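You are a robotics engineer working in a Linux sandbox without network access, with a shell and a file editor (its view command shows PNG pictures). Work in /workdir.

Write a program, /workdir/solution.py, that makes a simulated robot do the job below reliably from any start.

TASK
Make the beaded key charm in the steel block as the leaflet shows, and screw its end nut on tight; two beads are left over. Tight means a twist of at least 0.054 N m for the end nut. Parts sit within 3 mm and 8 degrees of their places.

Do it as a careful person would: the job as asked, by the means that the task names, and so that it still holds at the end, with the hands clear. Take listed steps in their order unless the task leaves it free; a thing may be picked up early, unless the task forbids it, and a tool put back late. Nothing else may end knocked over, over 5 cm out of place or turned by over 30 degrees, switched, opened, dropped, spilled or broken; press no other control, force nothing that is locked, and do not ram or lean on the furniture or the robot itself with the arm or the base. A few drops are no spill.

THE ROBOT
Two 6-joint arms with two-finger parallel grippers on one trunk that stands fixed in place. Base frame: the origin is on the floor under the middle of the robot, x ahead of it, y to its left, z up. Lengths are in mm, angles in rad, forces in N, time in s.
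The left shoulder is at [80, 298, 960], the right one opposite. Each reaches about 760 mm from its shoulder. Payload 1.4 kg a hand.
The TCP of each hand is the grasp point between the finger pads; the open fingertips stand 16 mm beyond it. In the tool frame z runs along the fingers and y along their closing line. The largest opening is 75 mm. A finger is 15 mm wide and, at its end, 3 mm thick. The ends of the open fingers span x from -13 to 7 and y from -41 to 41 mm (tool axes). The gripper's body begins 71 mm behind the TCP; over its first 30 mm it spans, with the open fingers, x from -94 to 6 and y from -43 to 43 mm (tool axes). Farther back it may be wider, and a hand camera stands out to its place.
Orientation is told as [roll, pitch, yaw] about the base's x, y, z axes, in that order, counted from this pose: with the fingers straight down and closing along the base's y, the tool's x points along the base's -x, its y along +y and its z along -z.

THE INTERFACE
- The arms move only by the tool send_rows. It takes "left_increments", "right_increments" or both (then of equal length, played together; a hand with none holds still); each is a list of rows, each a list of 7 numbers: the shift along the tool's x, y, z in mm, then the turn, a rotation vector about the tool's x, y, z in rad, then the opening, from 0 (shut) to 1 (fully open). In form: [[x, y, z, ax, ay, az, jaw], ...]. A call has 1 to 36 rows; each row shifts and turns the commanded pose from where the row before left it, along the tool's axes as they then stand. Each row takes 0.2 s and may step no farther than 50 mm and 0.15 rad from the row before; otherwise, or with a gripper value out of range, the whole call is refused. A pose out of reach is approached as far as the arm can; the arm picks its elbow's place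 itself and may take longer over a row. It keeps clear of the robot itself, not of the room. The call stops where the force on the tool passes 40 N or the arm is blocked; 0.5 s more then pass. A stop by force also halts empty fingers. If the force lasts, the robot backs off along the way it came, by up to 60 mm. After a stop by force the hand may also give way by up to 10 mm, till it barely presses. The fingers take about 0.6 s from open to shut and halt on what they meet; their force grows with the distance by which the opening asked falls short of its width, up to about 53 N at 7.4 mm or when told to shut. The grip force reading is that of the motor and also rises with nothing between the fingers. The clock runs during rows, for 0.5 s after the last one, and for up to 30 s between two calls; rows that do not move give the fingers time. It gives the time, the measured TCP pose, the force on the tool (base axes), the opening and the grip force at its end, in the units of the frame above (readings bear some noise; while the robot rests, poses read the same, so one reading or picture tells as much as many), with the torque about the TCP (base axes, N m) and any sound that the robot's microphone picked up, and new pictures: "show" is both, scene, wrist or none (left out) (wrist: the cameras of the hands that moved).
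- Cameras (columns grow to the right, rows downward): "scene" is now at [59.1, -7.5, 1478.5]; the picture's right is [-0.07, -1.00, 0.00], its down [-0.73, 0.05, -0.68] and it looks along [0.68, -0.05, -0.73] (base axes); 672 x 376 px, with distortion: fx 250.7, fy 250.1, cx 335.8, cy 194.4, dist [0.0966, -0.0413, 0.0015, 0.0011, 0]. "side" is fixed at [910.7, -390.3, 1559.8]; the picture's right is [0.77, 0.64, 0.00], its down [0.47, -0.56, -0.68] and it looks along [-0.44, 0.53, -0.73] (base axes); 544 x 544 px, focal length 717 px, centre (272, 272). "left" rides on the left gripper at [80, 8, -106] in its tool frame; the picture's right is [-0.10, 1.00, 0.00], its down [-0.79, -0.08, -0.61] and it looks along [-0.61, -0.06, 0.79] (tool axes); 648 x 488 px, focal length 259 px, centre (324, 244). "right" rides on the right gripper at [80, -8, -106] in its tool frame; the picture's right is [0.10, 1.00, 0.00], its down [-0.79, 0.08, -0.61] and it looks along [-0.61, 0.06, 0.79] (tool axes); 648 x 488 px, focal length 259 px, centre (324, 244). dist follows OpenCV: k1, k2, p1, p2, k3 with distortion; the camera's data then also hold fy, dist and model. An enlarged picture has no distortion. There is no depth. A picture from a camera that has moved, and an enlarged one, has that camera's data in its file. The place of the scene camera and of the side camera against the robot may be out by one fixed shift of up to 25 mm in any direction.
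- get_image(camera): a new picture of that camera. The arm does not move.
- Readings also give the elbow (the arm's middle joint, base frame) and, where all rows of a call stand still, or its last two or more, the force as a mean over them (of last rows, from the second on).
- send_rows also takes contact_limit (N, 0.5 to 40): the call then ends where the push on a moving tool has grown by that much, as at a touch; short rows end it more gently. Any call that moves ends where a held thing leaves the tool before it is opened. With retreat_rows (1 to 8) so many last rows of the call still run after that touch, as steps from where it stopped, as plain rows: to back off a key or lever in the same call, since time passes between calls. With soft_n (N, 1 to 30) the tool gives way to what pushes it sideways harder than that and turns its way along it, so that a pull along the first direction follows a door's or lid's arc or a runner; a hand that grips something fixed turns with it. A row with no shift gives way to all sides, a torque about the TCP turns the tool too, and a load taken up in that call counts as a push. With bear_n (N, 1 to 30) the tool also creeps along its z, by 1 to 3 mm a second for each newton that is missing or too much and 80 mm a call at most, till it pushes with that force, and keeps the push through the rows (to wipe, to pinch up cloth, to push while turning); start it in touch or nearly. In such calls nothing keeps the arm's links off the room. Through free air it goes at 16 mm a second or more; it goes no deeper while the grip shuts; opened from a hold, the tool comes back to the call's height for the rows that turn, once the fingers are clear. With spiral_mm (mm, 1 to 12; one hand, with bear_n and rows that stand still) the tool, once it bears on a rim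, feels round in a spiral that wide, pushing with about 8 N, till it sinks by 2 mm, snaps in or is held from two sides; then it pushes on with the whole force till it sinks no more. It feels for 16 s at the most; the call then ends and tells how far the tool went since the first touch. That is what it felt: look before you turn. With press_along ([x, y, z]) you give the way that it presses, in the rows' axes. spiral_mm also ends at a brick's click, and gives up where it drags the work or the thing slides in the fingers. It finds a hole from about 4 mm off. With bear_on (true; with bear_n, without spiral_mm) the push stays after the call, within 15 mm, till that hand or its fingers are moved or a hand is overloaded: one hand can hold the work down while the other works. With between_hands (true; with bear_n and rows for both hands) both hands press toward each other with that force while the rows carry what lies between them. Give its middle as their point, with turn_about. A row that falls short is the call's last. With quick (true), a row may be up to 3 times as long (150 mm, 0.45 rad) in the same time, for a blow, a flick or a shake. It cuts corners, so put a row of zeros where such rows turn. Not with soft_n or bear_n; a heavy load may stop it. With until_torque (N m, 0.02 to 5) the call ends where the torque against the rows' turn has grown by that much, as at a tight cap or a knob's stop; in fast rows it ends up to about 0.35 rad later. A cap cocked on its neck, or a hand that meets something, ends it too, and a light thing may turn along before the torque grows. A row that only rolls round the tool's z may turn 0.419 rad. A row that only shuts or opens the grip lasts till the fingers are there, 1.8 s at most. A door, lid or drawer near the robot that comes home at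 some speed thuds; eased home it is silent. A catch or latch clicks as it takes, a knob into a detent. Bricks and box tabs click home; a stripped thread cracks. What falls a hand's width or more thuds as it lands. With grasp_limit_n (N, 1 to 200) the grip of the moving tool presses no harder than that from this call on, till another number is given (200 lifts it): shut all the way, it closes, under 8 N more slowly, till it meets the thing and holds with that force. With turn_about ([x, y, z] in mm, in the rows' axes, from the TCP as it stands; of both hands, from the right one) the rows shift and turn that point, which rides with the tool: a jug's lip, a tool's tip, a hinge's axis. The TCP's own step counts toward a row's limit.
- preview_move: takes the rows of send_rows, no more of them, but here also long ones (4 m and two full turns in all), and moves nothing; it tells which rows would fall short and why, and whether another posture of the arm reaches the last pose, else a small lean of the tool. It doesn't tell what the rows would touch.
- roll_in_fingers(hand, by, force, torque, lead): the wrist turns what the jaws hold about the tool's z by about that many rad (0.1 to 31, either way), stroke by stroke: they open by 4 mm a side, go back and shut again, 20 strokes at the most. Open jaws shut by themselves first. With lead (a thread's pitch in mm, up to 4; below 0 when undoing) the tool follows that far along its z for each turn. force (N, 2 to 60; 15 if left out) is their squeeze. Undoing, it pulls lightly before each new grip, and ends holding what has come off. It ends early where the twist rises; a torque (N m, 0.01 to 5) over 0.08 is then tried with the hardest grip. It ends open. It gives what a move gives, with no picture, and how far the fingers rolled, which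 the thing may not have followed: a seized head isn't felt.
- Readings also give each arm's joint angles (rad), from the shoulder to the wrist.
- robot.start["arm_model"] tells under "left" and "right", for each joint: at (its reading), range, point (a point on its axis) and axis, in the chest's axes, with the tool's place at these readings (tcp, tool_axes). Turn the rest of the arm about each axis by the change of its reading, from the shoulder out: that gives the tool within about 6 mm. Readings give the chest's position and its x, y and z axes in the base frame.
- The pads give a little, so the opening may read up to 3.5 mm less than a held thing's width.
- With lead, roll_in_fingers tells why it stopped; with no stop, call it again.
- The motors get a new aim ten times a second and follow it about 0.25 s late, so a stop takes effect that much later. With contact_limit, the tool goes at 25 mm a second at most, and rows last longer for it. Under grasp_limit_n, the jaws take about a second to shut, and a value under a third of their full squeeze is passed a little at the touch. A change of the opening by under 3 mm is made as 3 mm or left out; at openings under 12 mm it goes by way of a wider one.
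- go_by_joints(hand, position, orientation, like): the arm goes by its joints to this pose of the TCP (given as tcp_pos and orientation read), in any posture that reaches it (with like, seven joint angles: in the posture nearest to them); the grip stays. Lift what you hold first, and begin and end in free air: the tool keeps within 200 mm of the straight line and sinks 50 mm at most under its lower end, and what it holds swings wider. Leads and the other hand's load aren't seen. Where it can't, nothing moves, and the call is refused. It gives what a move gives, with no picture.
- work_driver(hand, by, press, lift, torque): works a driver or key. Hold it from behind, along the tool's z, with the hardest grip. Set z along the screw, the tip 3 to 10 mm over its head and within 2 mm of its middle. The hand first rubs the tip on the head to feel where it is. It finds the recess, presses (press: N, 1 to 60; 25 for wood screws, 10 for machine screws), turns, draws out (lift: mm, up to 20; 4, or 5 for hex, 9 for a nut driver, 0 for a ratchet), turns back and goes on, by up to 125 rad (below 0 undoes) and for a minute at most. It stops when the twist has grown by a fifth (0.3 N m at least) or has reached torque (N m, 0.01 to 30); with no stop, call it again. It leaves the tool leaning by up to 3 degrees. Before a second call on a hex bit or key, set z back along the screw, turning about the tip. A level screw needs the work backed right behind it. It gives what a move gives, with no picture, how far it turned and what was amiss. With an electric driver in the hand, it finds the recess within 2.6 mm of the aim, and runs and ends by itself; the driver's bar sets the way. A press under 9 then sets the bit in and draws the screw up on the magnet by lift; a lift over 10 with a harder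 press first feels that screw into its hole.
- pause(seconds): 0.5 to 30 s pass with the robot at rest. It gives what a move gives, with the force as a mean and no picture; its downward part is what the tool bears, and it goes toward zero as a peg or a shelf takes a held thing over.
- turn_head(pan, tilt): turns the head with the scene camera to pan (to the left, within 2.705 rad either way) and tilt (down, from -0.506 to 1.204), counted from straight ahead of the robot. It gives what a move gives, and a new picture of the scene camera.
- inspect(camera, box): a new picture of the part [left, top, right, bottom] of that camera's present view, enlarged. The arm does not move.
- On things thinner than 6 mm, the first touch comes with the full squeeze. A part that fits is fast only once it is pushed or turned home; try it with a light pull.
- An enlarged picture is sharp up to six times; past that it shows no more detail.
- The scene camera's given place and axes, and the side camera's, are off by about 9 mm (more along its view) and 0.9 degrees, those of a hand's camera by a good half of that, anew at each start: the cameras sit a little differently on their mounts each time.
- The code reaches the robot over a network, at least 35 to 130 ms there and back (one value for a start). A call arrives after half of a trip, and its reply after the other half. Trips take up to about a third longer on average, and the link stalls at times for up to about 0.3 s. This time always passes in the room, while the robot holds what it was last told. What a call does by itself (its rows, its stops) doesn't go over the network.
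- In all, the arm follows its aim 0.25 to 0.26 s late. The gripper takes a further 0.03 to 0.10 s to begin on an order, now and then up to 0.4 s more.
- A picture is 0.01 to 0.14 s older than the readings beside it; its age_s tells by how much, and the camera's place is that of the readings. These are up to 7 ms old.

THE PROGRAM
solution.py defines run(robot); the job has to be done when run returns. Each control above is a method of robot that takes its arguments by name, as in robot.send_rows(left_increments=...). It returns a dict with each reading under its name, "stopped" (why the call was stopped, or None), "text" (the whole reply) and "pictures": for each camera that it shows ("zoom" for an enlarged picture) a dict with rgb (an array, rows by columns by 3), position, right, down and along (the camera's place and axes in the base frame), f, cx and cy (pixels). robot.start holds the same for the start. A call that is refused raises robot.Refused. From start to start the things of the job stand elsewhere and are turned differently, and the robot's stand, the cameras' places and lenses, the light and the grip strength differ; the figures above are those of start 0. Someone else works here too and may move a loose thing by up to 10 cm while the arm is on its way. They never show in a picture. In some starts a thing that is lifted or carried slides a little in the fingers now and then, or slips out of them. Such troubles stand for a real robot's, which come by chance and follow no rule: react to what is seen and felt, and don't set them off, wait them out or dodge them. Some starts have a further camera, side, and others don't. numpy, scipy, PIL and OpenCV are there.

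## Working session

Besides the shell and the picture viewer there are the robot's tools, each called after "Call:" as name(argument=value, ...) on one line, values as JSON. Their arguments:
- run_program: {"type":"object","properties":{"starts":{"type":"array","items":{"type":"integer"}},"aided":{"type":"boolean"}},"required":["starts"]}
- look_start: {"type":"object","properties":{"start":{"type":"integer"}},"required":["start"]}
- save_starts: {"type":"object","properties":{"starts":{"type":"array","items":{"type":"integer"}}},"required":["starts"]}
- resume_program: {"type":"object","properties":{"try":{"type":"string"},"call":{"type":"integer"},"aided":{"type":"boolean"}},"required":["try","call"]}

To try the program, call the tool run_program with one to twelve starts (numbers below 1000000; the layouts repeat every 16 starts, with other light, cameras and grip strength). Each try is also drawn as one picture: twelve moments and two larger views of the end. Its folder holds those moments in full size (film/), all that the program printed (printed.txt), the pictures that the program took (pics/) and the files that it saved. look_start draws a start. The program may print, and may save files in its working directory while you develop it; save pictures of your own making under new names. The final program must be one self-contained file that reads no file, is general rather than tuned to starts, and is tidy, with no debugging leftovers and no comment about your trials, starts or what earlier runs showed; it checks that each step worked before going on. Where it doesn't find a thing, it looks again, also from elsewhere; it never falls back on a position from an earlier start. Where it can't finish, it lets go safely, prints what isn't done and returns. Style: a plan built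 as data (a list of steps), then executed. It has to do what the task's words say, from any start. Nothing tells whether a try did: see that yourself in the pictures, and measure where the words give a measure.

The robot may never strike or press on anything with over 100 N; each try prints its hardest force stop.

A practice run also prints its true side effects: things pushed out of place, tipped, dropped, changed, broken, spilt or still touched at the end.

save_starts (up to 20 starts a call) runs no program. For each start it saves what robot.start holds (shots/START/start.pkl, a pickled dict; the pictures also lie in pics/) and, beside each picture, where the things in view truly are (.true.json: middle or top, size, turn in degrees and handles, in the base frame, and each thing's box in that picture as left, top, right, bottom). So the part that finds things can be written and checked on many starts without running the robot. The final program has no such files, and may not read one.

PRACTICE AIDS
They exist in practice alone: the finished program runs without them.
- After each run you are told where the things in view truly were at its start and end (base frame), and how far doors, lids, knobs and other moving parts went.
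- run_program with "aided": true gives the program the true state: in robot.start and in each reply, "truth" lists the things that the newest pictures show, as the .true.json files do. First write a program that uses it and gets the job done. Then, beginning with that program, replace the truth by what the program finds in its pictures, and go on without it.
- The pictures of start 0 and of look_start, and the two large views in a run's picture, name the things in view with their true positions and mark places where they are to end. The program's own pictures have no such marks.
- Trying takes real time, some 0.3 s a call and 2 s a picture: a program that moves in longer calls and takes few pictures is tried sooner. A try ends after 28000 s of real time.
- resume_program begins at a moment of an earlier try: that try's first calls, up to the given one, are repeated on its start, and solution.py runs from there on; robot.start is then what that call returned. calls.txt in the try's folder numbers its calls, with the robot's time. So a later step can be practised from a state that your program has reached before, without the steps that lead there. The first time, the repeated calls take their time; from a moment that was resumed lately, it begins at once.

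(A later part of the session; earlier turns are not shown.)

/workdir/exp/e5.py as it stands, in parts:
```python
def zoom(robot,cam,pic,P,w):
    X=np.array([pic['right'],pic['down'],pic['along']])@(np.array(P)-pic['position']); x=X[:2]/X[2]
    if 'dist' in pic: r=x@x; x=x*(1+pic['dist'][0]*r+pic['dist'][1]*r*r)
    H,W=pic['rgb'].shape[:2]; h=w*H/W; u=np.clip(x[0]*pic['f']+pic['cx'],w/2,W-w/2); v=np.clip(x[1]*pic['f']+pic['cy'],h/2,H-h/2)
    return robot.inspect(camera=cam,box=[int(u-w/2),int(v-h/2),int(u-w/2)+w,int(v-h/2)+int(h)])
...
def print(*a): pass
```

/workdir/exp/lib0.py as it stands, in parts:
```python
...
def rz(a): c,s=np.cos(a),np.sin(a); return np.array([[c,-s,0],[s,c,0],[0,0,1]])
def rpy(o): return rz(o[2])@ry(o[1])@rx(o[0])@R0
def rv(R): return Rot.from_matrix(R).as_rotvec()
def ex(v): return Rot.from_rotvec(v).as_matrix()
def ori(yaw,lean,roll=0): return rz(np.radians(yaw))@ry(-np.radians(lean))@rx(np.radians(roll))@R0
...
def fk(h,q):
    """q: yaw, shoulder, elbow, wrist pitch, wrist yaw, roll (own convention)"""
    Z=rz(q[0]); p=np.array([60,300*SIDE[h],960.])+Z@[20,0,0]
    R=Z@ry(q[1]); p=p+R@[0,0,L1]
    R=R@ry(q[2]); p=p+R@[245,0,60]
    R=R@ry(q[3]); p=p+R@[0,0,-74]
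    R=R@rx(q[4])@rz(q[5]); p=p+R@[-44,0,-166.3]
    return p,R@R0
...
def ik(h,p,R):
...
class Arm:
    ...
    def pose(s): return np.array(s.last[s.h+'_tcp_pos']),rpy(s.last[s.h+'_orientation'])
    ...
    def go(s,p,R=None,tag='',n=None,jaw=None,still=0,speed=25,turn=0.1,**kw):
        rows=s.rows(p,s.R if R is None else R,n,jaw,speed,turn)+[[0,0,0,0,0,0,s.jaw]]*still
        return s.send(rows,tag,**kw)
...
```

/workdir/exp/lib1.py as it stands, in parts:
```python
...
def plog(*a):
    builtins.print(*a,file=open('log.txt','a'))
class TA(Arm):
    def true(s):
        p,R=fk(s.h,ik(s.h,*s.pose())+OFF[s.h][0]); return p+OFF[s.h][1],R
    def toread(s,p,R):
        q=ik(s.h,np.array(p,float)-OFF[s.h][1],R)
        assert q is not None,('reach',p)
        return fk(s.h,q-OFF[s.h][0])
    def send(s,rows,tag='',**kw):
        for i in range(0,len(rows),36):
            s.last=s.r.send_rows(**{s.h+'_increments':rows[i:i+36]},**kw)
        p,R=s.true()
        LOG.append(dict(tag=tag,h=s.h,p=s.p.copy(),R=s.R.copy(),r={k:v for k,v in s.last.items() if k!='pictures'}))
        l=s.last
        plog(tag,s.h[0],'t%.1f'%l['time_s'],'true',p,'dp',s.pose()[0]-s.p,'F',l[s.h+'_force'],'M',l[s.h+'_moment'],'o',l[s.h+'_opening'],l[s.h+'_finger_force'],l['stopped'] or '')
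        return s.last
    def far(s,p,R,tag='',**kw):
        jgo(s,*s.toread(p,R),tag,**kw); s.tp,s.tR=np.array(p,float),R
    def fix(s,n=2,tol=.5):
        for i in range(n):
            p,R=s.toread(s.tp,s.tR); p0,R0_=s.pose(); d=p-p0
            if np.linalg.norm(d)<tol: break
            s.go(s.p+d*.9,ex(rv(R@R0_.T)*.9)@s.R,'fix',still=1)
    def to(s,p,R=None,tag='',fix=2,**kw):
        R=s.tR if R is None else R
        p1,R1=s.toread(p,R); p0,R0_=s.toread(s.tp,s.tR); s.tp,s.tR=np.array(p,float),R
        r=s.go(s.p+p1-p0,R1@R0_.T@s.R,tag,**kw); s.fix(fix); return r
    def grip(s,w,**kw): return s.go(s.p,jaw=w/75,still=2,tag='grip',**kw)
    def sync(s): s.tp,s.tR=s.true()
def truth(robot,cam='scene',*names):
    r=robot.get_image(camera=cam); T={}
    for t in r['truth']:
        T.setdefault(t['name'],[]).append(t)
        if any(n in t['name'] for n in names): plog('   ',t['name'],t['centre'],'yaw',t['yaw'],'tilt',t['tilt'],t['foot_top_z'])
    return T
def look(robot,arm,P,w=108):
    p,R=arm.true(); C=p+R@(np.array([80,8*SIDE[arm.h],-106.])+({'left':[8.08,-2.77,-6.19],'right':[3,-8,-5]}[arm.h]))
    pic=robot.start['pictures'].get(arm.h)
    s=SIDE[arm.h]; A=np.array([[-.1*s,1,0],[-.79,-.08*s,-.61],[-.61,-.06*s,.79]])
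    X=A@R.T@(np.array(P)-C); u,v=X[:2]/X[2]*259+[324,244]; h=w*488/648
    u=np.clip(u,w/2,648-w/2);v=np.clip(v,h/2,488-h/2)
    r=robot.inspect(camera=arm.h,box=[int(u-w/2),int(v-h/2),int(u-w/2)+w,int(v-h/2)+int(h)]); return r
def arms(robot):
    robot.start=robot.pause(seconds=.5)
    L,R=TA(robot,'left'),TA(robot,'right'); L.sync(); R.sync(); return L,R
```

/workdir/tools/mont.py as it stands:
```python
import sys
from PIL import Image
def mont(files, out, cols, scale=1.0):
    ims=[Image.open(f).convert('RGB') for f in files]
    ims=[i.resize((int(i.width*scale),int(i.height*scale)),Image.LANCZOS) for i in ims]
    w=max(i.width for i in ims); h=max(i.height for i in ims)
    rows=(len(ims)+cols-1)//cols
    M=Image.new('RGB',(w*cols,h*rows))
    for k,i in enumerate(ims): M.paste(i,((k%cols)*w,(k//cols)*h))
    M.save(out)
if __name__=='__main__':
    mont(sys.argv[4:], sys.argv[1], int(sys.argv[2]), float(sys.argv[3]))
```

View /workdir/view/a.png

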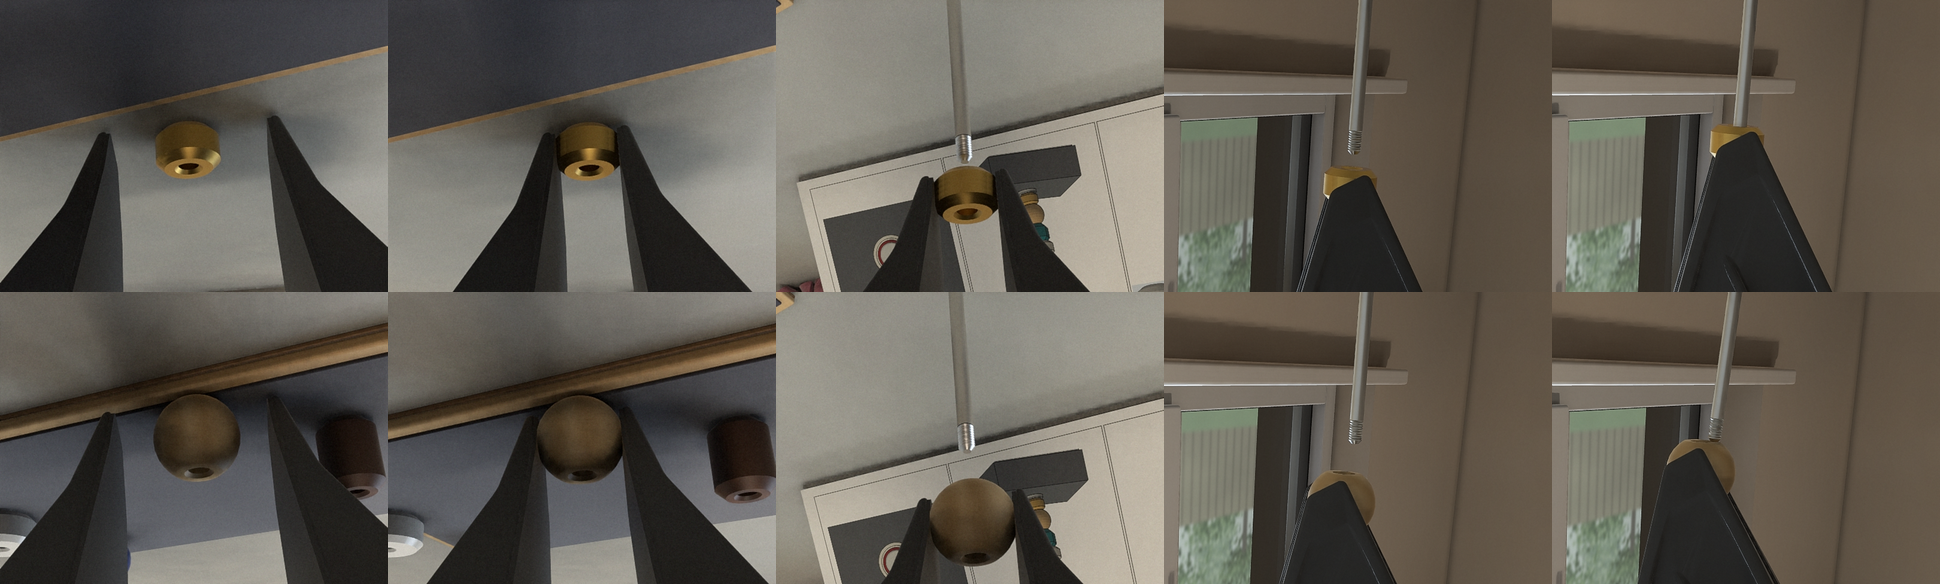

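```bash
cd /workdir && cat > tools/jl.py <<'E'
import sys; exec(open('/workdir/exp/lib0.py').read())
np.set_printoptions(precision=1,suppress=True,linewidth=200,formatter={'float':lambda x:'%6.1f'%x})
LOG=pickle.load(open(sys.argv[1]+'/log.pkl','rb')); a,b=float(sys.argv[2]),float(sys.argv[3]); prev=None
for e in LOG:
    h=e['h'];r=e['r']
    if not a<=r['time_s']<=b: continue
    p=np.array(r[h+'_tcp_pos']);R=rpy(r[h+'_orientation']); q=ik(h,p,R); qc=ik(h,e['p'],e['R'])
    if prev is not None: print('%6s %.1f'%(e['tag'],r['time_s']),'dcmd',(qc-prev[1])*1e3,'dq',(q-prev[0])*1e3,'dp',p-prev[2],'dc',e['p']-prev[3])
    prev=(q,qc,p,e['p'])
E
python3 tools/jl.py runs/012_start0 130 147;  python3 tools/jl.py runs/012_start0 92 107
```

```text
   fix 131.2 dcmd [  -4.3    9.4  -12.0   10.1   13.2   -1.1] dq [  -5.8    9.5  -15.7   14.3   17.1    0.3] dp [   0.5   -0.4   -0.7] dc [   0.5   -0.2   -1.5]
 hover 131.9 dcmd [  -0.0    7.9   35.8  -43.7    0.0    0.0] dq [   0.3    5.3   32.8  -38.4   -2.2   -0.3] dp [  -0.4    0.0  -10.2] dc [  -0.1    0.0  -12.0]
   fix 132.9 dcmd [   0.6    3.2    4.9   -7.6   -0.1   -1.2] dq [   0.1    4.9    5.2   -9.2    0.4    0.8] dp [   0.4   -0.1   -3.3] dc [   0.3    0.2   -2.5]
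   fix 133.9 dcmd [   0.5   -1.3    0.3    0.6   -0.5   -1.9] dq [   0.5   -0.2   -0.8    1.1   -0.3   -0.4] dp [   0.1    0.2    0.3] dc [  -0.0    0.3    0.5]
  corr 134.8 dcmd [  -7.0    0.7   -9.2    8.7    3.4    6.1] dq [  -4.9    1.8   -3.7    4.1    2.3    0.9] dp [  -1.0   -1.9    0.0] dc [  -1.0   -3.1    2.0]
   fix 135.8 dcmd [  -1.8   -2.1   -3.9    3.8    0.9    3.1] dq [  -1.7    3.1  -13.5    9.2   -0.9    1.3] dp [   0.8   -1.6    2.3] dc [  -0.1   -1.0    2.0]
   fix 136.8 dcmd [  -0.4   -4.8    8.3   -4.6    1.7    2.0] dq [  -2.1   -1.1    2.4   -1.1    3.2    1.8] dp [  -0.6   -0.4   -0.2] dc [  -0.9    0.5   -0.1]
  corr 137.6 dcmd [   2.0   -1.9    3.0   -1.2   -1.0   -1.7] dq [   1.4   -0.1    1.8   -0.7   -0.9   -1.1] dp [   0.0    0.7   -0.5] dc [   0.0    1.0    0.0]
   fix 138.6 dcmd [   2.1   -5.5    7.2   -4.0   -1.2   -0.2] dq [   1.5    0.5    1.3    2.2   -1.3   -0.9] dp [  -0.5    0.9   -0.9] dc [  -0.3    1.1    0.6]
   fix 139.6 dcmd [   0.7   -5.9    6.0   -5.9   -0.0    0.6] dq [  -0.2   -6.3   15.5   -9.3    2.9    4.3] dp [  -1.5    1.0   -1.4] dc [   0.1    0.3    1.4]
  corr 140.5 dcmd [   0.1    6.8  -22.7   15.9   -0.1   -0.1] dq [  -0.1    0.1  -16.4   11.3    1.8    1.3] dp [   1.8   -0.7    4.5] dc [   2.0   -1.0    3.0]
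   fix 141.5 dcmd [   1.1    5.8  -13.7    6.5   -4.3   -4.5] dq [  -0.5   -1.1   -5.4    0.4   -2.1   -1.7] dp [   1.0   -1.1    2.4] dc [   1.7   -0.8    1.3]
   fix 142.5 dcmd [   1.5    6.9   -8.9    6.2   -2.4   -2.9] dq [   0.9    6.2  -18.1   11.7    0.6   -6.6] dp [   2.1   -0.1    2.1] dc [   0.8    0.2   -0.9]
  down 143.6 dcmd [  -0.0    3.4   14.8  -18.2    0.0    0.0] dq [  -0.4    3.1    3.9   -9.0    0.4    0.2] dp [   0.7   -0.5   -2.0] dc [  -0.0    0.0   -5.0]
  down 144.6 dcmd [  -0.0    3.7   14.3  -18.0    0.0    0.0] dq [   0.2    6.4   13.6  -18.1   -0.3   -0.0] dp [   0.1    0.0   -6.1] dc [  -0.0    0.0   -5.0]
  down 145.6 dcmd [  -0.0    4.1   13.8  -17.9    0.0    0.0] dq [   2.4    1.9    8.7  -27.0   -1.6    0.9] dp [   3.6   -0.8   -1.2] dc [  -0.0    0.0   -5.0]
  down 146.6 dcmd [  -0.0    4.4   13.3  -17.7    0.0    0.0] dq [  -1.6   -1.2    8.7  -28.4    1.8   -1.3] dp [   3.3   -2.2    0.5] dc [  -0.0    0.0   -5.0]
   fix 93.5 dcmd [  -0.1    4.1    8.1   -7.7    0.3   -1.6] dq [  -0.3    1.5   13.0  -12.6   -0.1    0.4] dp [  -0.8    0.2   -4.0] dc [  -0.6    0.4   -4.0]
   fix 94.4 dcmd [   0.2    2.7   -3.7    3.6    0.3   -2.0] dq [  -0.3    0.6   -0.8    2.7    2.8   -1.2] dp [  -0.2    0.5   -0.3] dc [   0.2    0.2   -0.4]
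  corr 95.3 dcmd [  -2.0    1.1   -5.8    4.7    1.0    1.7] dq [  -1.3    0.1   -5.4    3.3    1.0    0.9] dp [   0.4   -0.8    1.5] dc [  -0.0   -1.0    1.0]
   fix 96.3 dcmd [  -0.2    3.1   -3.3    2.5   -2.1   -0.1] dq [  -1.6    0.2   -0.6    0.5    0.3    0.5] dp [  -0.3   -0.7    0.1] dc [  -0.0   -0.5   -0.6]
   fix 97.3 dcmd [   1.2    3.0   -2.8    2.1   -2.4   -0.6] dq [   1.1    8.9  -11.5    7.4   -2.7    0.3] dp [   1.0   -0.4   -1.0] dc [   0.2    0.2   -0.7]
  corr 98.2 dcmd [   0.9   -5.4    8.4   -3.0   -0.5   -0.8] dq [   0.6   -0.8    2.0    0.7   -0.6   -0.3] dp [  -0.5    0.5   -0.4] dc [  -1.0    1.0    0.0]
   fix 99.1 dcmd [   0.5   -9.1   13.3   -7.9    0.1   -1.3] dq [  -0.2   -3.6   21.0  -13.1    1.0   -0.4] dp [  -2.3    1.3   -4.2] dc [  -1.1    1.0    0.6]
   fix 100.1 dcmd [   0.7   -5.7   -5.8    4.0   -0.9   -0.9] dq [   0.1    1.0  -15.8   14.7   -0.1   -0.1] dp [   0.9   -0.4    3.5] dc [   1.0   -0.2    4.4]
  corr 101.0 dcmd [  -0.9    4.0  -14.2   10.2    0.5    0.8] dq [  -0.4   -1.9   -8.1    6.0    0.7    0.0] dp [   0.8   -0.5    3.1] dc [   1.0   -1.0    2.0]
   fix 102.0 dcmd [   0.1   -1.6    3.2   -5.6   -1.0   -0.1] dq [   0.1    0.3   -0.8    0.6   -0.1   -0.1] dp [   0.1    0.0    0.1] dc [   0.3   -0.3    0.2]
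  down 103.1 dcmd [  -0.0    3.6   14.5  -18.2    0.0    0.0] dq [  -1.5   -1.8   25.0  -29.7    0.7   -5.1] dp [  -0.3   -0.3   -4.9] dc [  -0.0    0.0   -5.0]
  down 104.2 dcmd [  -0.0    4.0   14.1  -18.0    0.0    0.0] dq [  -0.2    0.8    6.4  -10.8   -3.4    1.6] dp [   0.2   -0.9   -1.5] dc [  -0.0    0.0   -5.0]
  down 105.2 dcmd [  -0.0    4.3   13.6  -17.9    0.0    0.0] dq [   0.8    0.1    7.7  -13.5    2.8   -0.4] dp [   1.2    0.4   -1.4] dc [  -0.0    0.0   -5.0]
  down 106.2 dcmd [  -0.0    4.6   13.1  -17.8    0.0    0.0] dq [   0.2    5.6   11.2  -14.8   -1.5   -1.6] dp [  -0.2    0.0   -5.1] dc [  -0.0    0.0   -5.0]
```

```bash
cd /workdir && cat > exp/e9.py <<'E'
def run(robot):
    L=TA(robot,'left'); L.far([505,70,905],ori(-25,35),'go',jaw=.3)
    np.set_printoptions(formatter={'float':lambda x:'%6.1f'%x})
    out=open('id.txt','w')
    q0=ik('left',L.p,L.R); qc=q0.copy()
    for j in (2,1,3,0):
        for s in [1]*9+[-1]*13+[1]*4:
            qc[j]+=s*(.003 if j else .001)
            L.go(*fk('left',qc),n=1); q=ik('left',*L.pose())
            builtins.print(j,'%5.1f'%((qc-q0)[j]*1e3),(q-q0)*1e3,file=out)
E
cat exp/lib0.py exp/lib1.py exp/e9.py > solution.py
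```

```text
(no output)
```

Call:
run_program(starts=[0], aided=true)

```text
start 0: the program ran to its end; ended at 86 s after 105 calls; force stops 0; side effects: none; picture: runs/013_start0/film.png
truly, at the start (base frame, mm): charm bar middle [527.0, -72.0, 810.0], turned -90.0 degrees; brass spacer bead middle [572.0, 245.0, 745.0], turned -70.0 degrees; round birch bead middle [424.0, 258.0, 755.0], turned -161.0 degrees; teal faceted bead middle [459.0, -79.0, 754.0], turned 12.0 degrees; white disc bead middle [484.0, 171.0, 751.0], turned 65.0 degrees; round red bead middle [590.0, 339.0, 748.0], turned 45.0 degrees; walnut barrel bead middle [449.0, 294.0, 756.0], turned -85.0 degrees; brass spacer bead middle [504.0, -184.0, 751.0], turned -23.0 degrees; end nut middle [527.0, -29.0, 747.0], turned 108.0 degrees; bead board middle [484.0, 245.0, 743.0], turned -85.0 degrees; round blue bead middle [524.0, 196.0, 754.0], turned -85.0 degrees; slotted steel block middle [512.0, 68.0, 754.0], turned -90.0 degrees; yellow faceted bead middle [462.0, -114.0, 753.0], turned -90.0 degrees; bar board middle [492.0, -112.0, 748.0], turned -90.0 degrees
truly, at the end (base frame, mm): charm bar middle [527.0, -72.0, 810.0], turned -90.0 degrees; brass spacer bead middle [572.0, 245.0, 745.0], turned -70.0 degrees; round birch bead middle [424.0, 258.0, 755.0], turned -161.0 degrees; teal faceted bead middle [459.0, -79.0, 754.0], turned 12.0 degrees; white disc bead middle [484.0, 171.0, 751.0], turned 65.0 degrees; round red bead middle [590.0, 339.0, 748.0], turned 45.0 degrees; walnut barrel bead middle [449.0, 294.0, 756.0], turned -85.0 degrees; brass spacer bead middle [504.0, -184.0, 751.0], turned -23.0 degrees; end nut middle [527.0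, -29.0, 747.0], turned 108.0 degrees; slotted steel block middle [512.0, 68.0, 754.0], turned -90.0 degrees; round blue bead middle [524.0, 196.0, 754.0], turned -85.0 degrees; bead board middle [484.0, 245.0, 743.0], turned -85.0 degrees; yellow faceted bead middle [462.0, -114.0, 753.0], turned -90.0 degrees; bar board middle [492.0, -112.0, 748.0], turned -90.0 degrees; leaflet middle [811.0, 38.0, 873.0], turned -100.0 degrees
```

```bash
cd /workdir && d=$(ls -d runs/* | tail -1); cat $d/id.txt | tr -s ' ' | tr -d '[]' | awk '{printf "%s%s", $0, (NR%2? "  |  ":"\n")}'
```

```text
2 3.0  3.9 -6.1 10.6 -4.3 2.0 1.0  |  2 6.0  4.0 -5.8 12.5 0.0 -0.0 4.0
2 9.0  2.9 -6.5 12.7 -1.2 1.6 3.0  |  2 12.0  2.6 -7.8 20.0 -7.1 1.8 3.3
2 15.0  4.2 -5.6 16.9 0.5 -3.9 0.4  |  2 18.0  3.9 -7.0 19.1 -2.3 -3.5 0.4
2 21.0  2.2 -6.0 18.3 1.1 1.6 1.2  |  2 24.0  3.6 -3.0 20.3 -1.1 -1.3 -0.4
2 27.0  2.3 -3.7 26.4 -2.5 0.1 1.0  |  2 24.0  2.2 -3.9 28.1 -4.9 -0.4 0.2
2 21.0  2.3 -2.5 21.4 -0.7 0.3 0.8  |  2 18.0  2.8 -2.6 18.5 0.1 -1.1 1.0
2 15.0  2.1 -3.2 12.6 3.7 -1.0 0.5  |  2 12.0  2.6 -3.1 12.8 3.4 -1.3 0.1
2 9.0  5.4 -3.7 7.1 5.7 -1.0 0.7  |  2 6.0  2.2 -2.6 6.9 5.0 1.7 1.6
2 3.0  0.1 -2.9 5.3 -0.0 3.2 1.8  |  2 0.0  0.1 -2.4 3.3 1.5 3.2 1.8
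2 -3.0  5.3 -2.8 -2.1 1.8 -0.9 0.4  |  2 -6.0  5.9 -1.4 -6.1 2.5 -0.4 0.5
2 -9.0  0.7 -1.4 -12.8 4.5 3.0 0.9  |  2 -12.0  1.9 -0.1 -13.9 5.1 0.1 0.1
2 -9.0  1.3 -0.8 -12.9 3.6 1.8 2.0  |  2 -6.0  1.8 -1.0 -4.7 -3.2 0.1 0.2
2 -3.0  4.7 -0.1 1.8 -6.8 0.3 1.4  |  2 0.0  1.6 -0.7 5.6 -9.9 -0.2 0.8
1 3.0  1.8 -0.5 5.5 -2.9 0.8 1.3  |  1 6.0  0.7 -1.3 6.8 -5.4 0.5 0.4
1 9.0  1.4 0.1 5.5 -3.5 1.1 1.6  |  1 12.0  1.2 3.1 4.1 -3.1 0.9 1.9
1 15.0  -0.4 9.5 3.2 -2.1 3.7 0.6  |  1 18.0  -0.1 10.5 1.9 -1.0 2.0 1.3
1 21.0  0.5 11.9 2.3 -0.8 3.0 1.8  |  1 24.0  -0.4 12.7 1.6 -0.9 3.5 2.4
1 27.0  -0.8 13.5 8.4 -8.5 2.2 2.0  |  1 24.0  0.2 16.3 4.0 -4.0 1.8 2.3
1 21.0  0.1 16.2 0.5 -2.4 2.1 2.2  |  1 18.0  -0.7 14.6 0.1 -3.4 2.4 1.8
1 15.0  -0.4 14.6 0.2 -3.4 2.8 2.3  |  1 12.0  1.1 15.8 -3.5 2.0 1.5 1.4
1 9.0  -0.7 14.1 -5.5 3.0 4.3 1.7  |  1 6.0  0.1 15.2 -7.1 5.2 1.6 1.3
1 3.0  1.4 10.4 -0.8 -2.5 0.5 2.1  |  1 0.0  0.9 11.2 -2.6 0.4 -0.1 1.8
1 -3.0  -1.9 5.9 -1.6 0.1 4.0 2.0  |  1 -6.0  -1.0 5.9 -2.4 2.8 2.8 2.3
1 -9.0  0.6 -6.9 7.1 -7.3 0.7 1.3  |  1 -12.0  1.1 -6.7 7.7 -8.0 0.3 0.9
1 -9.0  2.9 -6.5 8.3 -8.8 0.5 1.1  |  1 -6.0  1.4 -6.6 2.1 -0.5 -0.1 0.8
1 -3.0  0.8 -6.5 2.0 -2.6 0.5 1.1  |  1 0.0  0.9 -6.8 3.0 -4.2 0.6 1.0
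3 3.0  1.5 -6.1 1.7 -0.7 1.1 2.3  |  3 6.0  1.5 -5.0 -0.5 2.3 0.8 2.5
3 9.0  3.7 -4.6 -0.8 6.3 -1.0 1.2  |  3 12.0  0.4 -4.9 -0.0 5.1 1.9 2.1
3 15.0  3.6 -5.0 5.1 4.0 0.7 1.6  |  3 18.0  0.7 -4.6 3.6 5.3 3.2 2.3
3 21.0  2.9 -2.1 -5.6 23.8 -1.8 0.2  |  3 24.0  3.0 -3.4 -1.8 21.5 1.3 1.6
3 27.0  3.4 -0.4 -1.0 26.6 -1.2 0.6  |  3 24.0  2.9 -1.1 -1.1 25.4 -0.7 0.8
3 21.0  0.9 -0.2 -3.4 28.1 2.4 2.5  |  3 18.0  0.9 1.4 -6.6 26.6 2.1 1.4
3 15.0  -1.9 0.3 -2.0 16.3 4.7 3.0  |  3 12.0  0.9 0.0 -1.9 16.2 1.0 0.7
3 9.0  -0.9 -1.1 -1.5 10.0 2.4 0.8  |  3 6.0  0.7 0.3 -3.2 12.0 0.4 1.3
3 3.0  -0.3 -0.2 -2.2 9.6 1.9 2.6  |  3 0.0  0.5 -0.3 0.7 0.0 2.6 0.5
3 -3.0  0.7 -0.9 -0.5 1.8 3.7 1.9  |  3 -6.0  3.4 -0.6 -0.6 -5.9 1.4 2.2
3 -9.0  0.4 0.6 -1.3 -5.0 2.6 1.5  |  3 -12.0  0.8 0.6 -3.7 -4.7 2.7 1.1
3 -9.0  0.6 0.6 -4.5 -3.8 2.8 1.2  |  3 -6.0  -1.7 -1.2 -1.3 -7.3 4.5 2.8
3 -3.0  -0.4 -0.2 -1.2 -7.3 3.5 1.9  |  3 0.0  0.9 0.2 -0.7 -0.4 1.7 1.6
0 1.0  1.4 0.2 -0.7 -0.4 1.4 1.2  |  0 2.0  1.4 0.2 -0.7 -0.4 1.4 1.2
0 3.0  2.9 -0.5 0.4 -1.8 1.8 1.6  |  0 4.0  3.5 -0.2 -0.1 -1.6 1.4 1.1
0 5.0  3.5 -0.2 -0.1 -1.6 1.4 1.1  |  0 6.0  5.0 0.2 -1.2 0.1 1.6 1.6
0 7.0  4.7 0.1 -0.9 -0.0 1.8 1.8  |  0 8.0  4.3 -1.1 0.7 -2.2 1.8 -1.2
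0 9.0  8.7 1.0 -1.5 -0.3 -1.3 -2.1  |  0 8.0  7.0 -0.3 0.6 -2.9 1.0 -0.9
0 7.0  6.7 -0.2 1.6 -4.1 1.2 -0.7  |  0 6.0  6.1 -0.2 1.6 -4.1 1.5 -0.3
0 5.0  4.1 0.1 -0.6 -1.0 3.1 0.6  |  0 4.0  4.4 -0.5 0.3 -2.4 3.0 0.3
0 3.0  3.1 -0.6 0.7 -2.9 1.9 1.3  |  0 2.0  3.0 -0.8 1.4 -3.4 1.9 1.4
0 1.0  1.8 0.0 -0.3 -1.5 2.6 2.4  |  0 0.0  1.8 0.0 -0.3 -1.5 2.6 2.4
0 -1.0  0.4 0.9 -0.7 -0.8 2.1 -0.3  |  0 -2.0  0.9 -1.0 1.7 -3.4 0.7 -0.1
0 -3.0  0.8 0.5 -1.5 0.2 0.5 0.2  |  0 -4.0  -2.3 -0.3 0.6 -2.1 2.0 1.7
0 -3.0  -2.3 -0.3 0.6 -2.1 2.0 1.7  |  0 -2.0  -1.4 -0.2 0.3 -2.0 1.4 1.1
0 -1.0  -1.4 -0.2 0.3 -2.0 1.4 1.1  |  0 0.0  1.4 -0.7 0.5 -1.8 -1.7 -0.4
```

```bash
cd /workdir
cat >> exp/lib1.py <<'E'
def nearest(T,name,P):
    return min([t for k in T if name in k for t in T[k]],key=lambda t:np.linalg.norm(np.array(t['centre'])-P))
def creep(A,goal,step=4,tag='creep',tol=.8,n=14):
    """descend to goal with lateral feedback"""
    goal=np.array(goal,float); A.tp=goal
    for i in range(n):
        p,R=A.true(); d=goal-p
        if d[2]>-tol: break
        A.go(A.p+np.r_[d[:2]*.6,max(d[2],-step)],ex(rv(A.tR@R.T)*.4)@A.R,tag,n=2)
E
cat > exp/e10.py <<'E'
def run(robot):
    L,R=arms(robot)
    L.far([470,200,905],ori(-75,70),'obs',jaw=1)
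    O=ori(70,40); P=np.array([527,-27,747.5]); g=P-O[:,2]*13
    R.far(g+[0,0,130],O,'above',jaw=30/75); R.to(g+[0,0,22],tag='pre',fix=1); creep(R,g,6)
    R.grip(0,grasp_limit_n=12); look(robot,R,P,160); R.sync(); R.tR=O
    R.to(g+[0,0,160],tag='lift',fix=0); t=nearest(truth(robot,'right','nut'),'nut',P); p,Q=R.true(); inh=Q.T@(t['centre']-p); plog(inh)
    O=ori(84,45-5); tip=np.array([512,68,881.]); aim=tip+[0,0,7.5+3]
    R.far(aim-O@inh+[0,0,20],O,'over'); R.fix(1); creep(R,aim-O@inh+[0,0,8])
    t=nearest(truth(robot,'left','nut'),'nut',P); p,Q=R.true(); inh=Q.T@(t['centre']-p); plog(inh)
    creep(R,aim-O@inh); truth(robot,'left','nut'); look(robot,L,tip)
    for i in range(6):
        R.go(R.p-[0,0,3],n=2,tag='down'); truth(robot,'left','nut','charm')
    look(robot,L,tip)
    pickle.dump(LOG,open('log.pkl','wb'))
E
cat exp/lib0.py exp/lib1.py exp/e10.py > solution.py; tail -1 runs/012_start0/calls.txt
```

```text
167 151.8 s get_image
```

Call:
resume_program(try="012_start0", call=167, aided=true)

```text
start 0: the program ran to its end; ended at 188 s after 36 calls; force stops 0; side effects: none; picture: runs/014_start0/film.png
truly, at the start (base frame, mm): charm bar middle [527.0, -72.0, 810.0], turned -90.0 degrees; brass spacer bead middle [572.0, 245.0, 745.0], turned -70.0 degrees; round birch bead middle [424.0, 258.0, 755.0], turned -161.0 degrees; teal faceted bead middle [459.0, -79.0, 754.0], turned 12.0 degrees; white disc bead middle [484.0, 171.0, 751.0], turned 65.0 degrees; round red bead middle [590.0, 339.0, 748.0], turned 45.0 degrees; walnut barrel bead middle [449.0, 294.0, 756.0], turned -85.0 degrees; brass spacer bead middle [504.0, -184.0, 751.0], turned -23.0 degrees; end nut middle [527.0, -29.0, 747.0], turned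 108.0 degrees; bead board middle [484.0, 245.0, 743.0], turned -85.0 degrees; round blue bead middle [524.0, 196.0, 754.0], turned -85.0 degrees; slotted steel block middle [512.0, 68.0, 754.0], turned -90.0 degrees; yellow faceted bead middle [462.0, -114.0, 753.0], turned -90.0 degrees; bar board middle [492.0, -112.0, 748.0], turned -90.0 degrees
truly, at the end (base frame, mm): charm bar middle [512.0, 68.0, 817.0], turned -90.0 degrees; brass spacer bead middle [512.0, 68.0, 776.0], turned -91.0 degrees; round birch bead middle [569.0, 64.0, 750.0], turned -6.0 degrees; teal faceted bead middle [455.0, -81.0, 754.0], turned 13.0 degrees; white disc bead middle [484.0, 171.0, 751.0], turned 65.0 degrees; round red bead middle [590.0, 339.0, 748.0], turned 45.0 degrees; walnut barrel bead middle [449.0, 294.0, 756.0], turned -85.0 degrees; brass spacer bead middle [502.0, -185.0, 751.0], turned -22.0 degrees; end nut middle [543.0, 10.0, 747.0], turned 57.0 degrees; slotted steel block middle [512.0, 68.0, 754.0], turned -90.0 degrees; round blue bead middle [524.0, 196.0, 754.0], turned -85.0 degrees; bead board middle [484.0, 245.0, 743.0], turned -85.0 degrees; yellow faceted bead middle [458.0, -116.0, 753.0], turned -89.0 degrees; bar board middle [488.0, -114.0, 748.0], turned -89.0 degrees; leaflet middle [811.0, 38.0, 873.0], turned -100.0 degrees
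```

```bash
cd /workdir && cat > tools/last.sh <<'E'
d=$(ls -d runs/* | tail -1); echo $d; cat $d/log.txt | sed 's/M \[[^]]*\]//' | tr -s ' ' | cut -c1-140; python3 tools/mont.py view/a.png ${2:-4} ${3:-.7} $(ls $d/pics/*zoom.png | tail -${1:-4}); tail -1 $d/calls.txt
E
sh tools/last.sh 3 3 .8
```

```text
runs/014_start0
obs l t157.7 true [467.72 199.62 904.81] dp [-2.45 -0.45 -0.07] F [2.0, 0.0, 0.0] o 74.8 0.1 
above r t162.3 true [526.47 -34.03 892.79] dp [2.19 0.77 5.61] F [-1.9, -0.6, 0.1] o 30.4 0.0 
pre r t163.9 true [526.35 -34.7 786.99] dp [2.11 0.08 7.73] F [-6.3, -2.4, 2.3] o 30.4 0.1 
fix r t164.9 true [524.14 -35.24 778.41] dp [ 1.91 -0.34 5.89] F [-1.2, -0.5, 0.1] o 30.4 0.1 
creep r t165.9 true [525.2 -34.97 772.34] dp [ 3. -0.27 5.79] F [0.7, -0.1, 0.8] o 30.4 0.0 
creep r t166.9 true [526.32 -33.9 767.59] dp [4.74 0.75 7.09] F [-0.4, -0.1, 0.7] o 30.4 0.0 
creep r t167.8 true [525.24 -33.51 761.83] dp [4.94 1.73 7.39] F [0.8, 0.0, 2.1] o 30.4 0.1 
creep r t168.8 true [526.37 -33.1 761.24] dp [ 6.7 2.93 11.26] F [0.3, 0.5, 1.8] o 30.4 0.1 
creep r t169.8 true [527.34 -31.98 758.89] dp [ 8.94 5.08 12.84] F [-3.1, -1.2, 2.8] o 30.4 0.1 
creep r t170.8 true [528.12 -33.45 758.67] dp [11.65 5.3 14.07] F [4.0, 2.7, -0.5] o 30.4 0.0 
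creep r t171.8 true [526.5 -32.86 757.97] dp [12.44 6.74 14.48] F [-0.1, 0.6, 1.4] o 30.4 0.1 
grip r t173.9 true [524.16 -33.59 756.15] dp [10.14 6.04 12.58] F [-1.6, -1.1, 1.1] o 15.3 13.2 
lift r t176.0 true [511.88 -40.27 904.08] dp [-1.79 0.71 -1.45] F [7.3, 3.1, -0.4] o 16.1 0.2 
 walnut barrel bead [449.0, 294.0, 756.0] yaw -85.0 tilt 0 [746.0, 766.0]
 end nut [512.0, -36.0, 863.0] yaw 94.0 tilt 20 [854.0, 873.0]
[22.45 0.35 34.67]
over r t177.4 true [515.62 -37.27 913.68] dp [ 5.79 -101.79 -38.8 ] F [0.9, 1.5, 0.5] o 0.0 38.1 stopped in row 1 (right hand): the held thi
fix r t178.8 true [536.34 44.6 953.35] dp [ 30.09 -110.41 -33.71] F [-6.7, -3.5, -1.5] o 0.0 38.3 
creep r t179.8 true [526.66 61.82 953.97] dp [ 34.71 -103.89 -28.91] F [-6.5, -4.5, -1.0] o 0.0 37.7 
creep r t180.8 true [510.25 59.25 927.07] dp [ 27.61 -106.75 -53.01] F [9.7, 5.3, 2.7] o 0.0 38.0 
 walnut barrel bead [449.0, 294.0, 756.0] yaw -85.0 tilt 0 [746.0, 766.0]
 end nut [543.0, 10.0, 747.0] yaw 57.0 tilt 90 [737.0, 758.0]
[145.1 -47.05 112.51]
 walnut barrel bead [449.0, 294.0, 756.0] yaw -85.0 tilt 0 [746.0, 766.0]
 end nut [543.0, 10.0, 747.0] yaw 57.0 tilt 90 [737.0, 758.0]
down r t182.0 true [512.66 60.91 929.96] dp [ 29.91 -105.15 -46.81] F [4.6, 1.9, 0.9] o 0.0 37.2 
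 charm bar [512.0, 68.0, 817.0] yaw -90.0 tilt 0 [752.0, 881.0]
 walnut barrel bead [449.0, 294.0, 756.0] yaw -85.0 tilt 0 [746.0, 766.0]
 end nut [543.0, 10.0, 747.0] yaw 57.0 tilt 90 [737.0, 758.0]
down r t183.1 true [512.12 61.08 924.73] dp [ 29.41 -104.95 -49.11] F [9.4, 5.5, 2.0] o 0.0 37.4 
 charm bar [512.0, 68.0, 817.0] yaw -90.0 tilt 0 [752.0, 881.0]
 walnut barrel bead [449.0, 294.0, 756.0] yaw -85.0 tilt 0 [746.0, 766.0]
 end nut [543.0, 10.0, 747.0] yaw 57.0 tilt 90 [737.0, 758.0]
down r t184.2 true [512.01 60.39 922.3 ] dp [ 29.31 -105.65 -48.51] F [3.9, 2.8, 0.0] o 0.0 37.3 
 charm bar [512.0, 68.0, 817.0] yaw -90.0 tilt 0 [752.0, 881.0]
 walnut barrel bead [449.0, 294.0, 756.0] yaw -85.0 tilt 0 [746.0, 766.0]
 end nut [543.0, 10.0, 747.0] yaw 57.0 tilt 90 [737.0, 758.0]
down r t185.2 true [512.21 60.3 921.09] dp [ 29.51 -105.75 -46.71] F [7.5, 3.9, 1.5] o 0.0 37.6 
 charm bar [512.0, 68.0, 817.0] yaw -90.0 tilt 0 [752.0, 881.0]
 walnut barrel bead [449.0, 294.0, 756.0] yaw -85.0 tilt 0 [746.0, 766.0]
 end nut [543.0, 10.0, 747.0] yaw 57.0 tilt 90 [737.0, 758.0]
down r t186.3 true [511.58 59.69 917. ] dp [ 28.91 -106.35 -47.81] F [4.7, 2.4, 0.7] o 0.0 37.5 
 charm bar [512.0, 68.0, 817.0] yaw -90.0 tilt 0 [752.0, 881.0]
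 walnut barrel bead [449.0, 294.0, 756.0] yaw -85.0 tilt 0 [746.0, 766.0]
 end nut [543.0, 10.0, 747.0] yaw 57.0 tilt 90 [737.0, 758.0]
down r t187.4 true [511.2 60.57 914.86] dp [ 28.51 -105.45 -46.91] F [5.1, 1.7, 1.3] o 0.0 37.8 
 charm bar [512.0, 68.0, 817.0] yaw -90.0 tilt 0 [752.0, 881.0]
 walnut barrel bead [449.0, 294.0, 756.0] yaw -85.0 tilt 0 [746.0, 766.0]
 end nut [543.0, 10.0, 747.0] yaw 57.0 tilt 90 [737.0, 758.0]
203 187.6 s inspect
```

View /workdir/view/a.png

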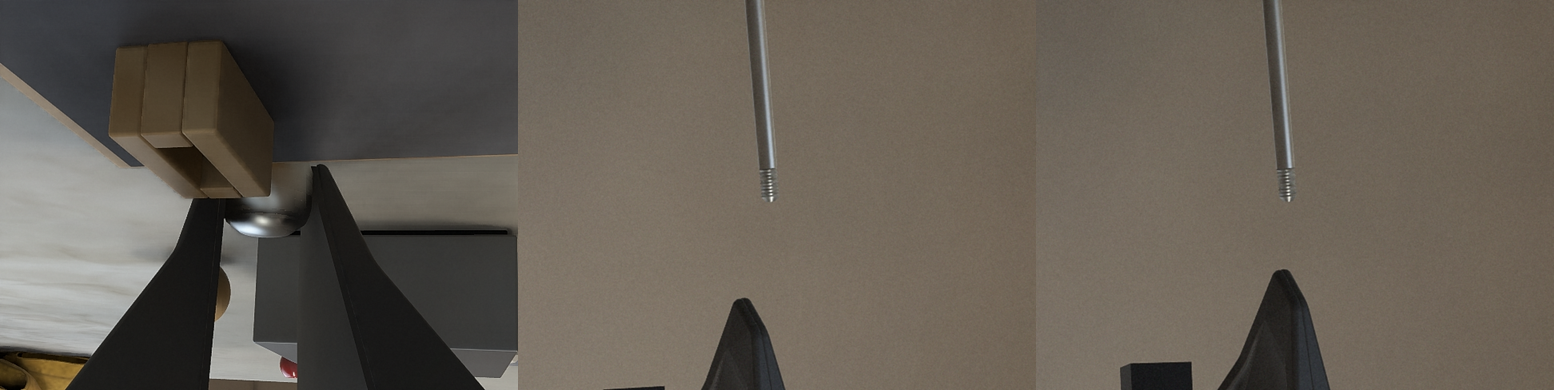

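```bash
cd /workdir
python3 - <<'E'
s=open('/workdir/exp/e10.py').read()
s=s.replace("    L.far([470","    R.jaw=0;R.go(R.p+[0,0,8],tag='ease'); R.grip(36); R.sync(); R.to(R.tp-rz(np.radians(25))@[70,0,-50],tag='back',fix=0)\n    L.far([470")
s=s.replace("g=P-O[:,2]*13","g=P-O[:,2]*13+[0,0,1.5]")
open('/workdir/exp/e10.py','w').write(s)
E
cat exp/lib0.py exp/lib1.py exp/e10.py > solution.py
```

```text
(no output)
```

Call:
resume_program(try="011_start0", call=72, aided=true)

```text
start 0: the program ran to its end; ended at 103 s after 44 calls; force stops 0; side effects: charm end is still touched; picture: runs/015_start0/film.png
truly, at the start (base frame, mm): charm bar middle [527.0, -72.0, 810.0], turned -90.0 degrees; brass spacer bead middle [572.0, 245.0, 745.0], turned -70.0 degrees; round birch bead middle [424.0, 258.0, 755.0], turned -161.0 degrees; teal faceted bead middle [459.0, -79.0, 754.0], turned 12.0 degrees; white disc bead middle [484.0, 171.0, 751.0], turned 65.0 degrees; round red bead middle [590.0, 339.0, 748.0], turned 45.0 degrees; walnut barrel bead middle [449.0, 294.0, 756.0], turned -85.0 degrees; brass spacer bead middle [504.0, -184.0, 751.0], turned -23.0 degrees; end nut middle [527.0, -29.0, 747.0], turned 108.0 degrees; bead board middle [484.0, 245.0, 743.0], turned -85.0 degrees; round blue bead middle [524.0, 196.0, 754.0], turned -85.0 degrees; slotted steel block middle [512.0, 68.0, 754.0], turned -90.0 degrees; yellow faceted bead middle [462.0, -114.0, 753.0], turned -90.0 degrees; bar board middle [492.0, -112.0, 748.0], turned -90.0 degrees
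truly, at the end (base frame, mm): charm bar middle [514.0, 71.0, 817.0], turned -90.0 degrees; brass spacer bead middle [572.0, 245.0, 745.0], turned -70.0 degrees; round birch bead middle [424.0, 258.0, 755.0], turned -161.0 degrees; teal faceted bead middle [455.0, -80.0, 754.0], turned 13.0 degrees; white disc bead middle [484.0, 171.0, 751.0], turned 65.0 degrees; round red bead middle [590.0, 339.0, 748.0], turned 45.0 degrees; walnut barrel bead middle [449.0, 294.0, 756.0], turned -85.0 degrees; brass spacer bead middle [502.0, -185.0, 751.0], turned -22.0 degrees; end nut middle [516.0, 75.0, 886.0], turned 122.0 degrees; slotted steel block middle [512.0, 68.0, 754.0], turned -90.0 degrees; round blue bead middle [524.0, 196.0, 754.0], turned -85.0 degrees; bead board middle [484.0, 245.0, 743.0], turned -85.0 degrees; bar board middle [489.0, -113.0, 748.0], turned -89.0 degrees; yellow faceted bead middle [459.0, -115.0, 753.0], turned -89.0 degrees; leaflet middle [811.0, 38.0, 873.0], turned -100.0 degrees
```

```bash
cd /workdir && sh tools/last.sh 3 3 .8 | grep -v walnut | tail -32
```

```text
 end nut [520.0, -31.0, 893.0] yaw 109.0 tilt 2 [885.0, 900.0]
[ 1.72 0.06 14.65]
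over r t89.8 true [513.69 57.85 919.02] dp [ 2.52 -2.15 -4.71] F [-3.5, -1.9, -1.4] o 15.3 15.5 
fix r t90.8 true [510.75 60.4 921.57] dp [ 1.79 -1.49 -6.45] F [-2.3, -1.3, 0.1] o 15.3 15.1 
creep r t91.8 true [510.42 60.18 918.74] dp [ 1.22 -1.41 -5.35] F [1.8, 1.2, 0.5] o 15.3 15.1 
creep r t92.8 true [509.89 60.53 912.18] dp [ 0.24 -0.87 -7.95] F [-11.5, -9.0, -2.8] o 15.3 14.9 
 end nut [511.0, 66.0, 899.0] yaw 123.0 tilt 0 [892.0, 907.0]
[ 4.18 -0.6 13.67]
creep r t93.8 true [511. 61.34 909.94] dp [ 0.78 -1.26 -6.15] F [1.2, 0.0, 0.6] o 15.3 14.9 
creep r t94.8 true [511.09 61.91 906.35] dp [ 0.99 -1.36 -5.75] F [1.2, 0.8, 1.0] o 15.3 15.6 
creep r t95.8 true [511.41 62.22 906.11] dp [ 1.45 -1.42 -4.26] F [-0.4, -1.3, 1.0] o 15.3 15.1 
creep r t96.8 true [510.9 62.69 903.23] dp [ 1.31 -1.09 -5.71] F [0.1, 0.6, 0.8] o 15.3 15.3 
 end nut [511.0, 68.0, 890.0] yaw 123.0 tilt 0 [882.0, 897.0]
down r t97.9 true [511.93 63.59 901.85] dp [ 2.31 -0.19 -4.01] F [1.6, 0.0, 0.3] o 15.3 15.1 
 charm bar [512.0, 68.0, 817.0] yaw -89.0 tilt 0 [752.0, 881.0]
 end nut [513.0, 69.0, 889.0] yaw 123.0 tilt 0 [882.0, 896.0]
down r t99.0 true [511.94 64.28 899.04] dp [ 2.31 0.51 -3.81] F [2.2, 2.4, 2.1] o 15.3 14.9 
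 charm bar [512.0, 69.0, 817.0] yaw -89.0 tilt 1 [752.0, 881.0]
 end nut [513.0, 70.0, 886.0] yaw 123.0 tilt 1 [878.0, 893.0]
down r t100.1 true [513.74 66.91 898.44] dp [ 4.01 3.11 -1.21] F [-2.8, -2.3, 1.5] o 15.3 15.1 
 charm bar [513.0, 70.0, 817.0] yaw -90.0 tilt 2 [752.0, 882.0]
 end nut [515.0, 72.0, 886.0] yaw 122.0 tilt 2 [878.0, 894.0]
down r t101.1 true [514.81 67.94 898.78] dp [5.01 4.11 2.29] F [7.6, 4.8, 4.5] o 15.3 15.2 
 charm bar [514.0, 70.0, 817.0] yaw -90.0 tilt 3 [752.0, 882.0]
 end nut [516.0, 73.0, 886.0] yaw 122.0 tilt 3 [878.0, 894.0]
down r t102.2 true [514.53 67.66 898.23] dp [4.71 3.81 4.79] F [3.9, 1.6, 3.2] o 15.3 15.2 
 charm bar [514.0, 70.0, 817.0] yaw -90.0 tilt 3 [752.0, 882.0]
 end nut [516.0, 73.0, 886.0] yaw 122.0 tilt 3 [878.0, 894.0]
down r t103.3 true [515.17 68.49 897.85] dp [5.31 4.61 7.49] F [3.2, 1.0, 3.5] o 15.3 15.2 
 charm bar [514.0, 71.0, 817.0] yaw -90.0 tilt 4 [752.0, 882.0]
 end nut [516.0, 75.0, 886.0] yaw 122.0 tilt 4 [878.0, 894.0]
116 103.5 s inspect
```

View /workdir/view/a.png

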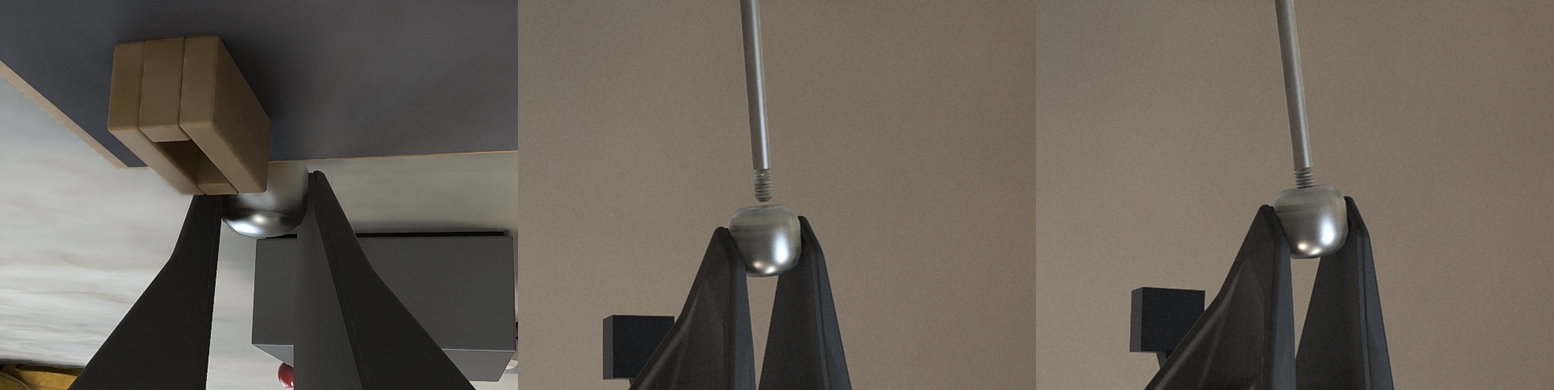

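```bash
cd /workdir && grep -n ' 99.[01] s' runs/015_start0/calls.txt; cat >> exp/lib1.py <<'E'
def path(A,poses,tag,jaw=None,**kw):
    rows=[]
    for p,R in poses:
        p1,R1=A.toread(p,R); p0,R0_=A.toread(A.tp,A.tR); A.tp,A.tR=np.array(p,float),R
        rows+=A.rows(A.p+p1-p0,R1@R0_.T@A.R,jaw=jaw,speed=45,turn=.14)
    return A.send(rows,tag,**kw)
def swing(A,c,deg,dz=0,step=5,tag='swing',**kw):
    n=int(np.ceil(abs(deg)/step)); p,R=A.tp,A.tR
    return path(A,[(c+rz(np.radians(deg*i/n))@(p-c)+[0,0,dz*i/n],rz(np.radians(deg*i/n))@R) for i in range(1,n+1)],tag,**kw)
def nb(robot,cam='left'):
    T=truth(robot,cam); n=T['end nut'][0]; b=T['charm bar'][0]; k=T.get('slotted steel block',[{}])[0]
    plog('     nut',n['centre'],n['yaw'],n['tilt'],n['foot_top_z'],'bar',b['centre'],b['yaw'],b['tilt'],b['foot_top_z'],k.get('yaw'))
E
cat > exp/e11.py <<'E'
def run(robot):
    L,R=arms(robot); R.jaw=0; c=np.array([512.5,69,886.])
    for i in range(3): swing(R,c,-30); nb(robot)
    look(robot,L,c)
    R.grip(24); nb(robot); look(robot,L,c)
    for k in range(4):
        swing(R,c,90,step=7.5,tag='back'); R.grip(0); nb(robot)
        swing(R,c,-90,step=7.5); nb(robot); R.grip(24); nb(robot)
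    look(robot,L,c)
    pickle.dump(LOG,open('log.pkl','wb'))
E
cat exp/lib0.py exp/lib1.py exp/e11.py > solution.py
```

```text
106:106 99.0 s send_rows
107:107 99.1 s get_image
```

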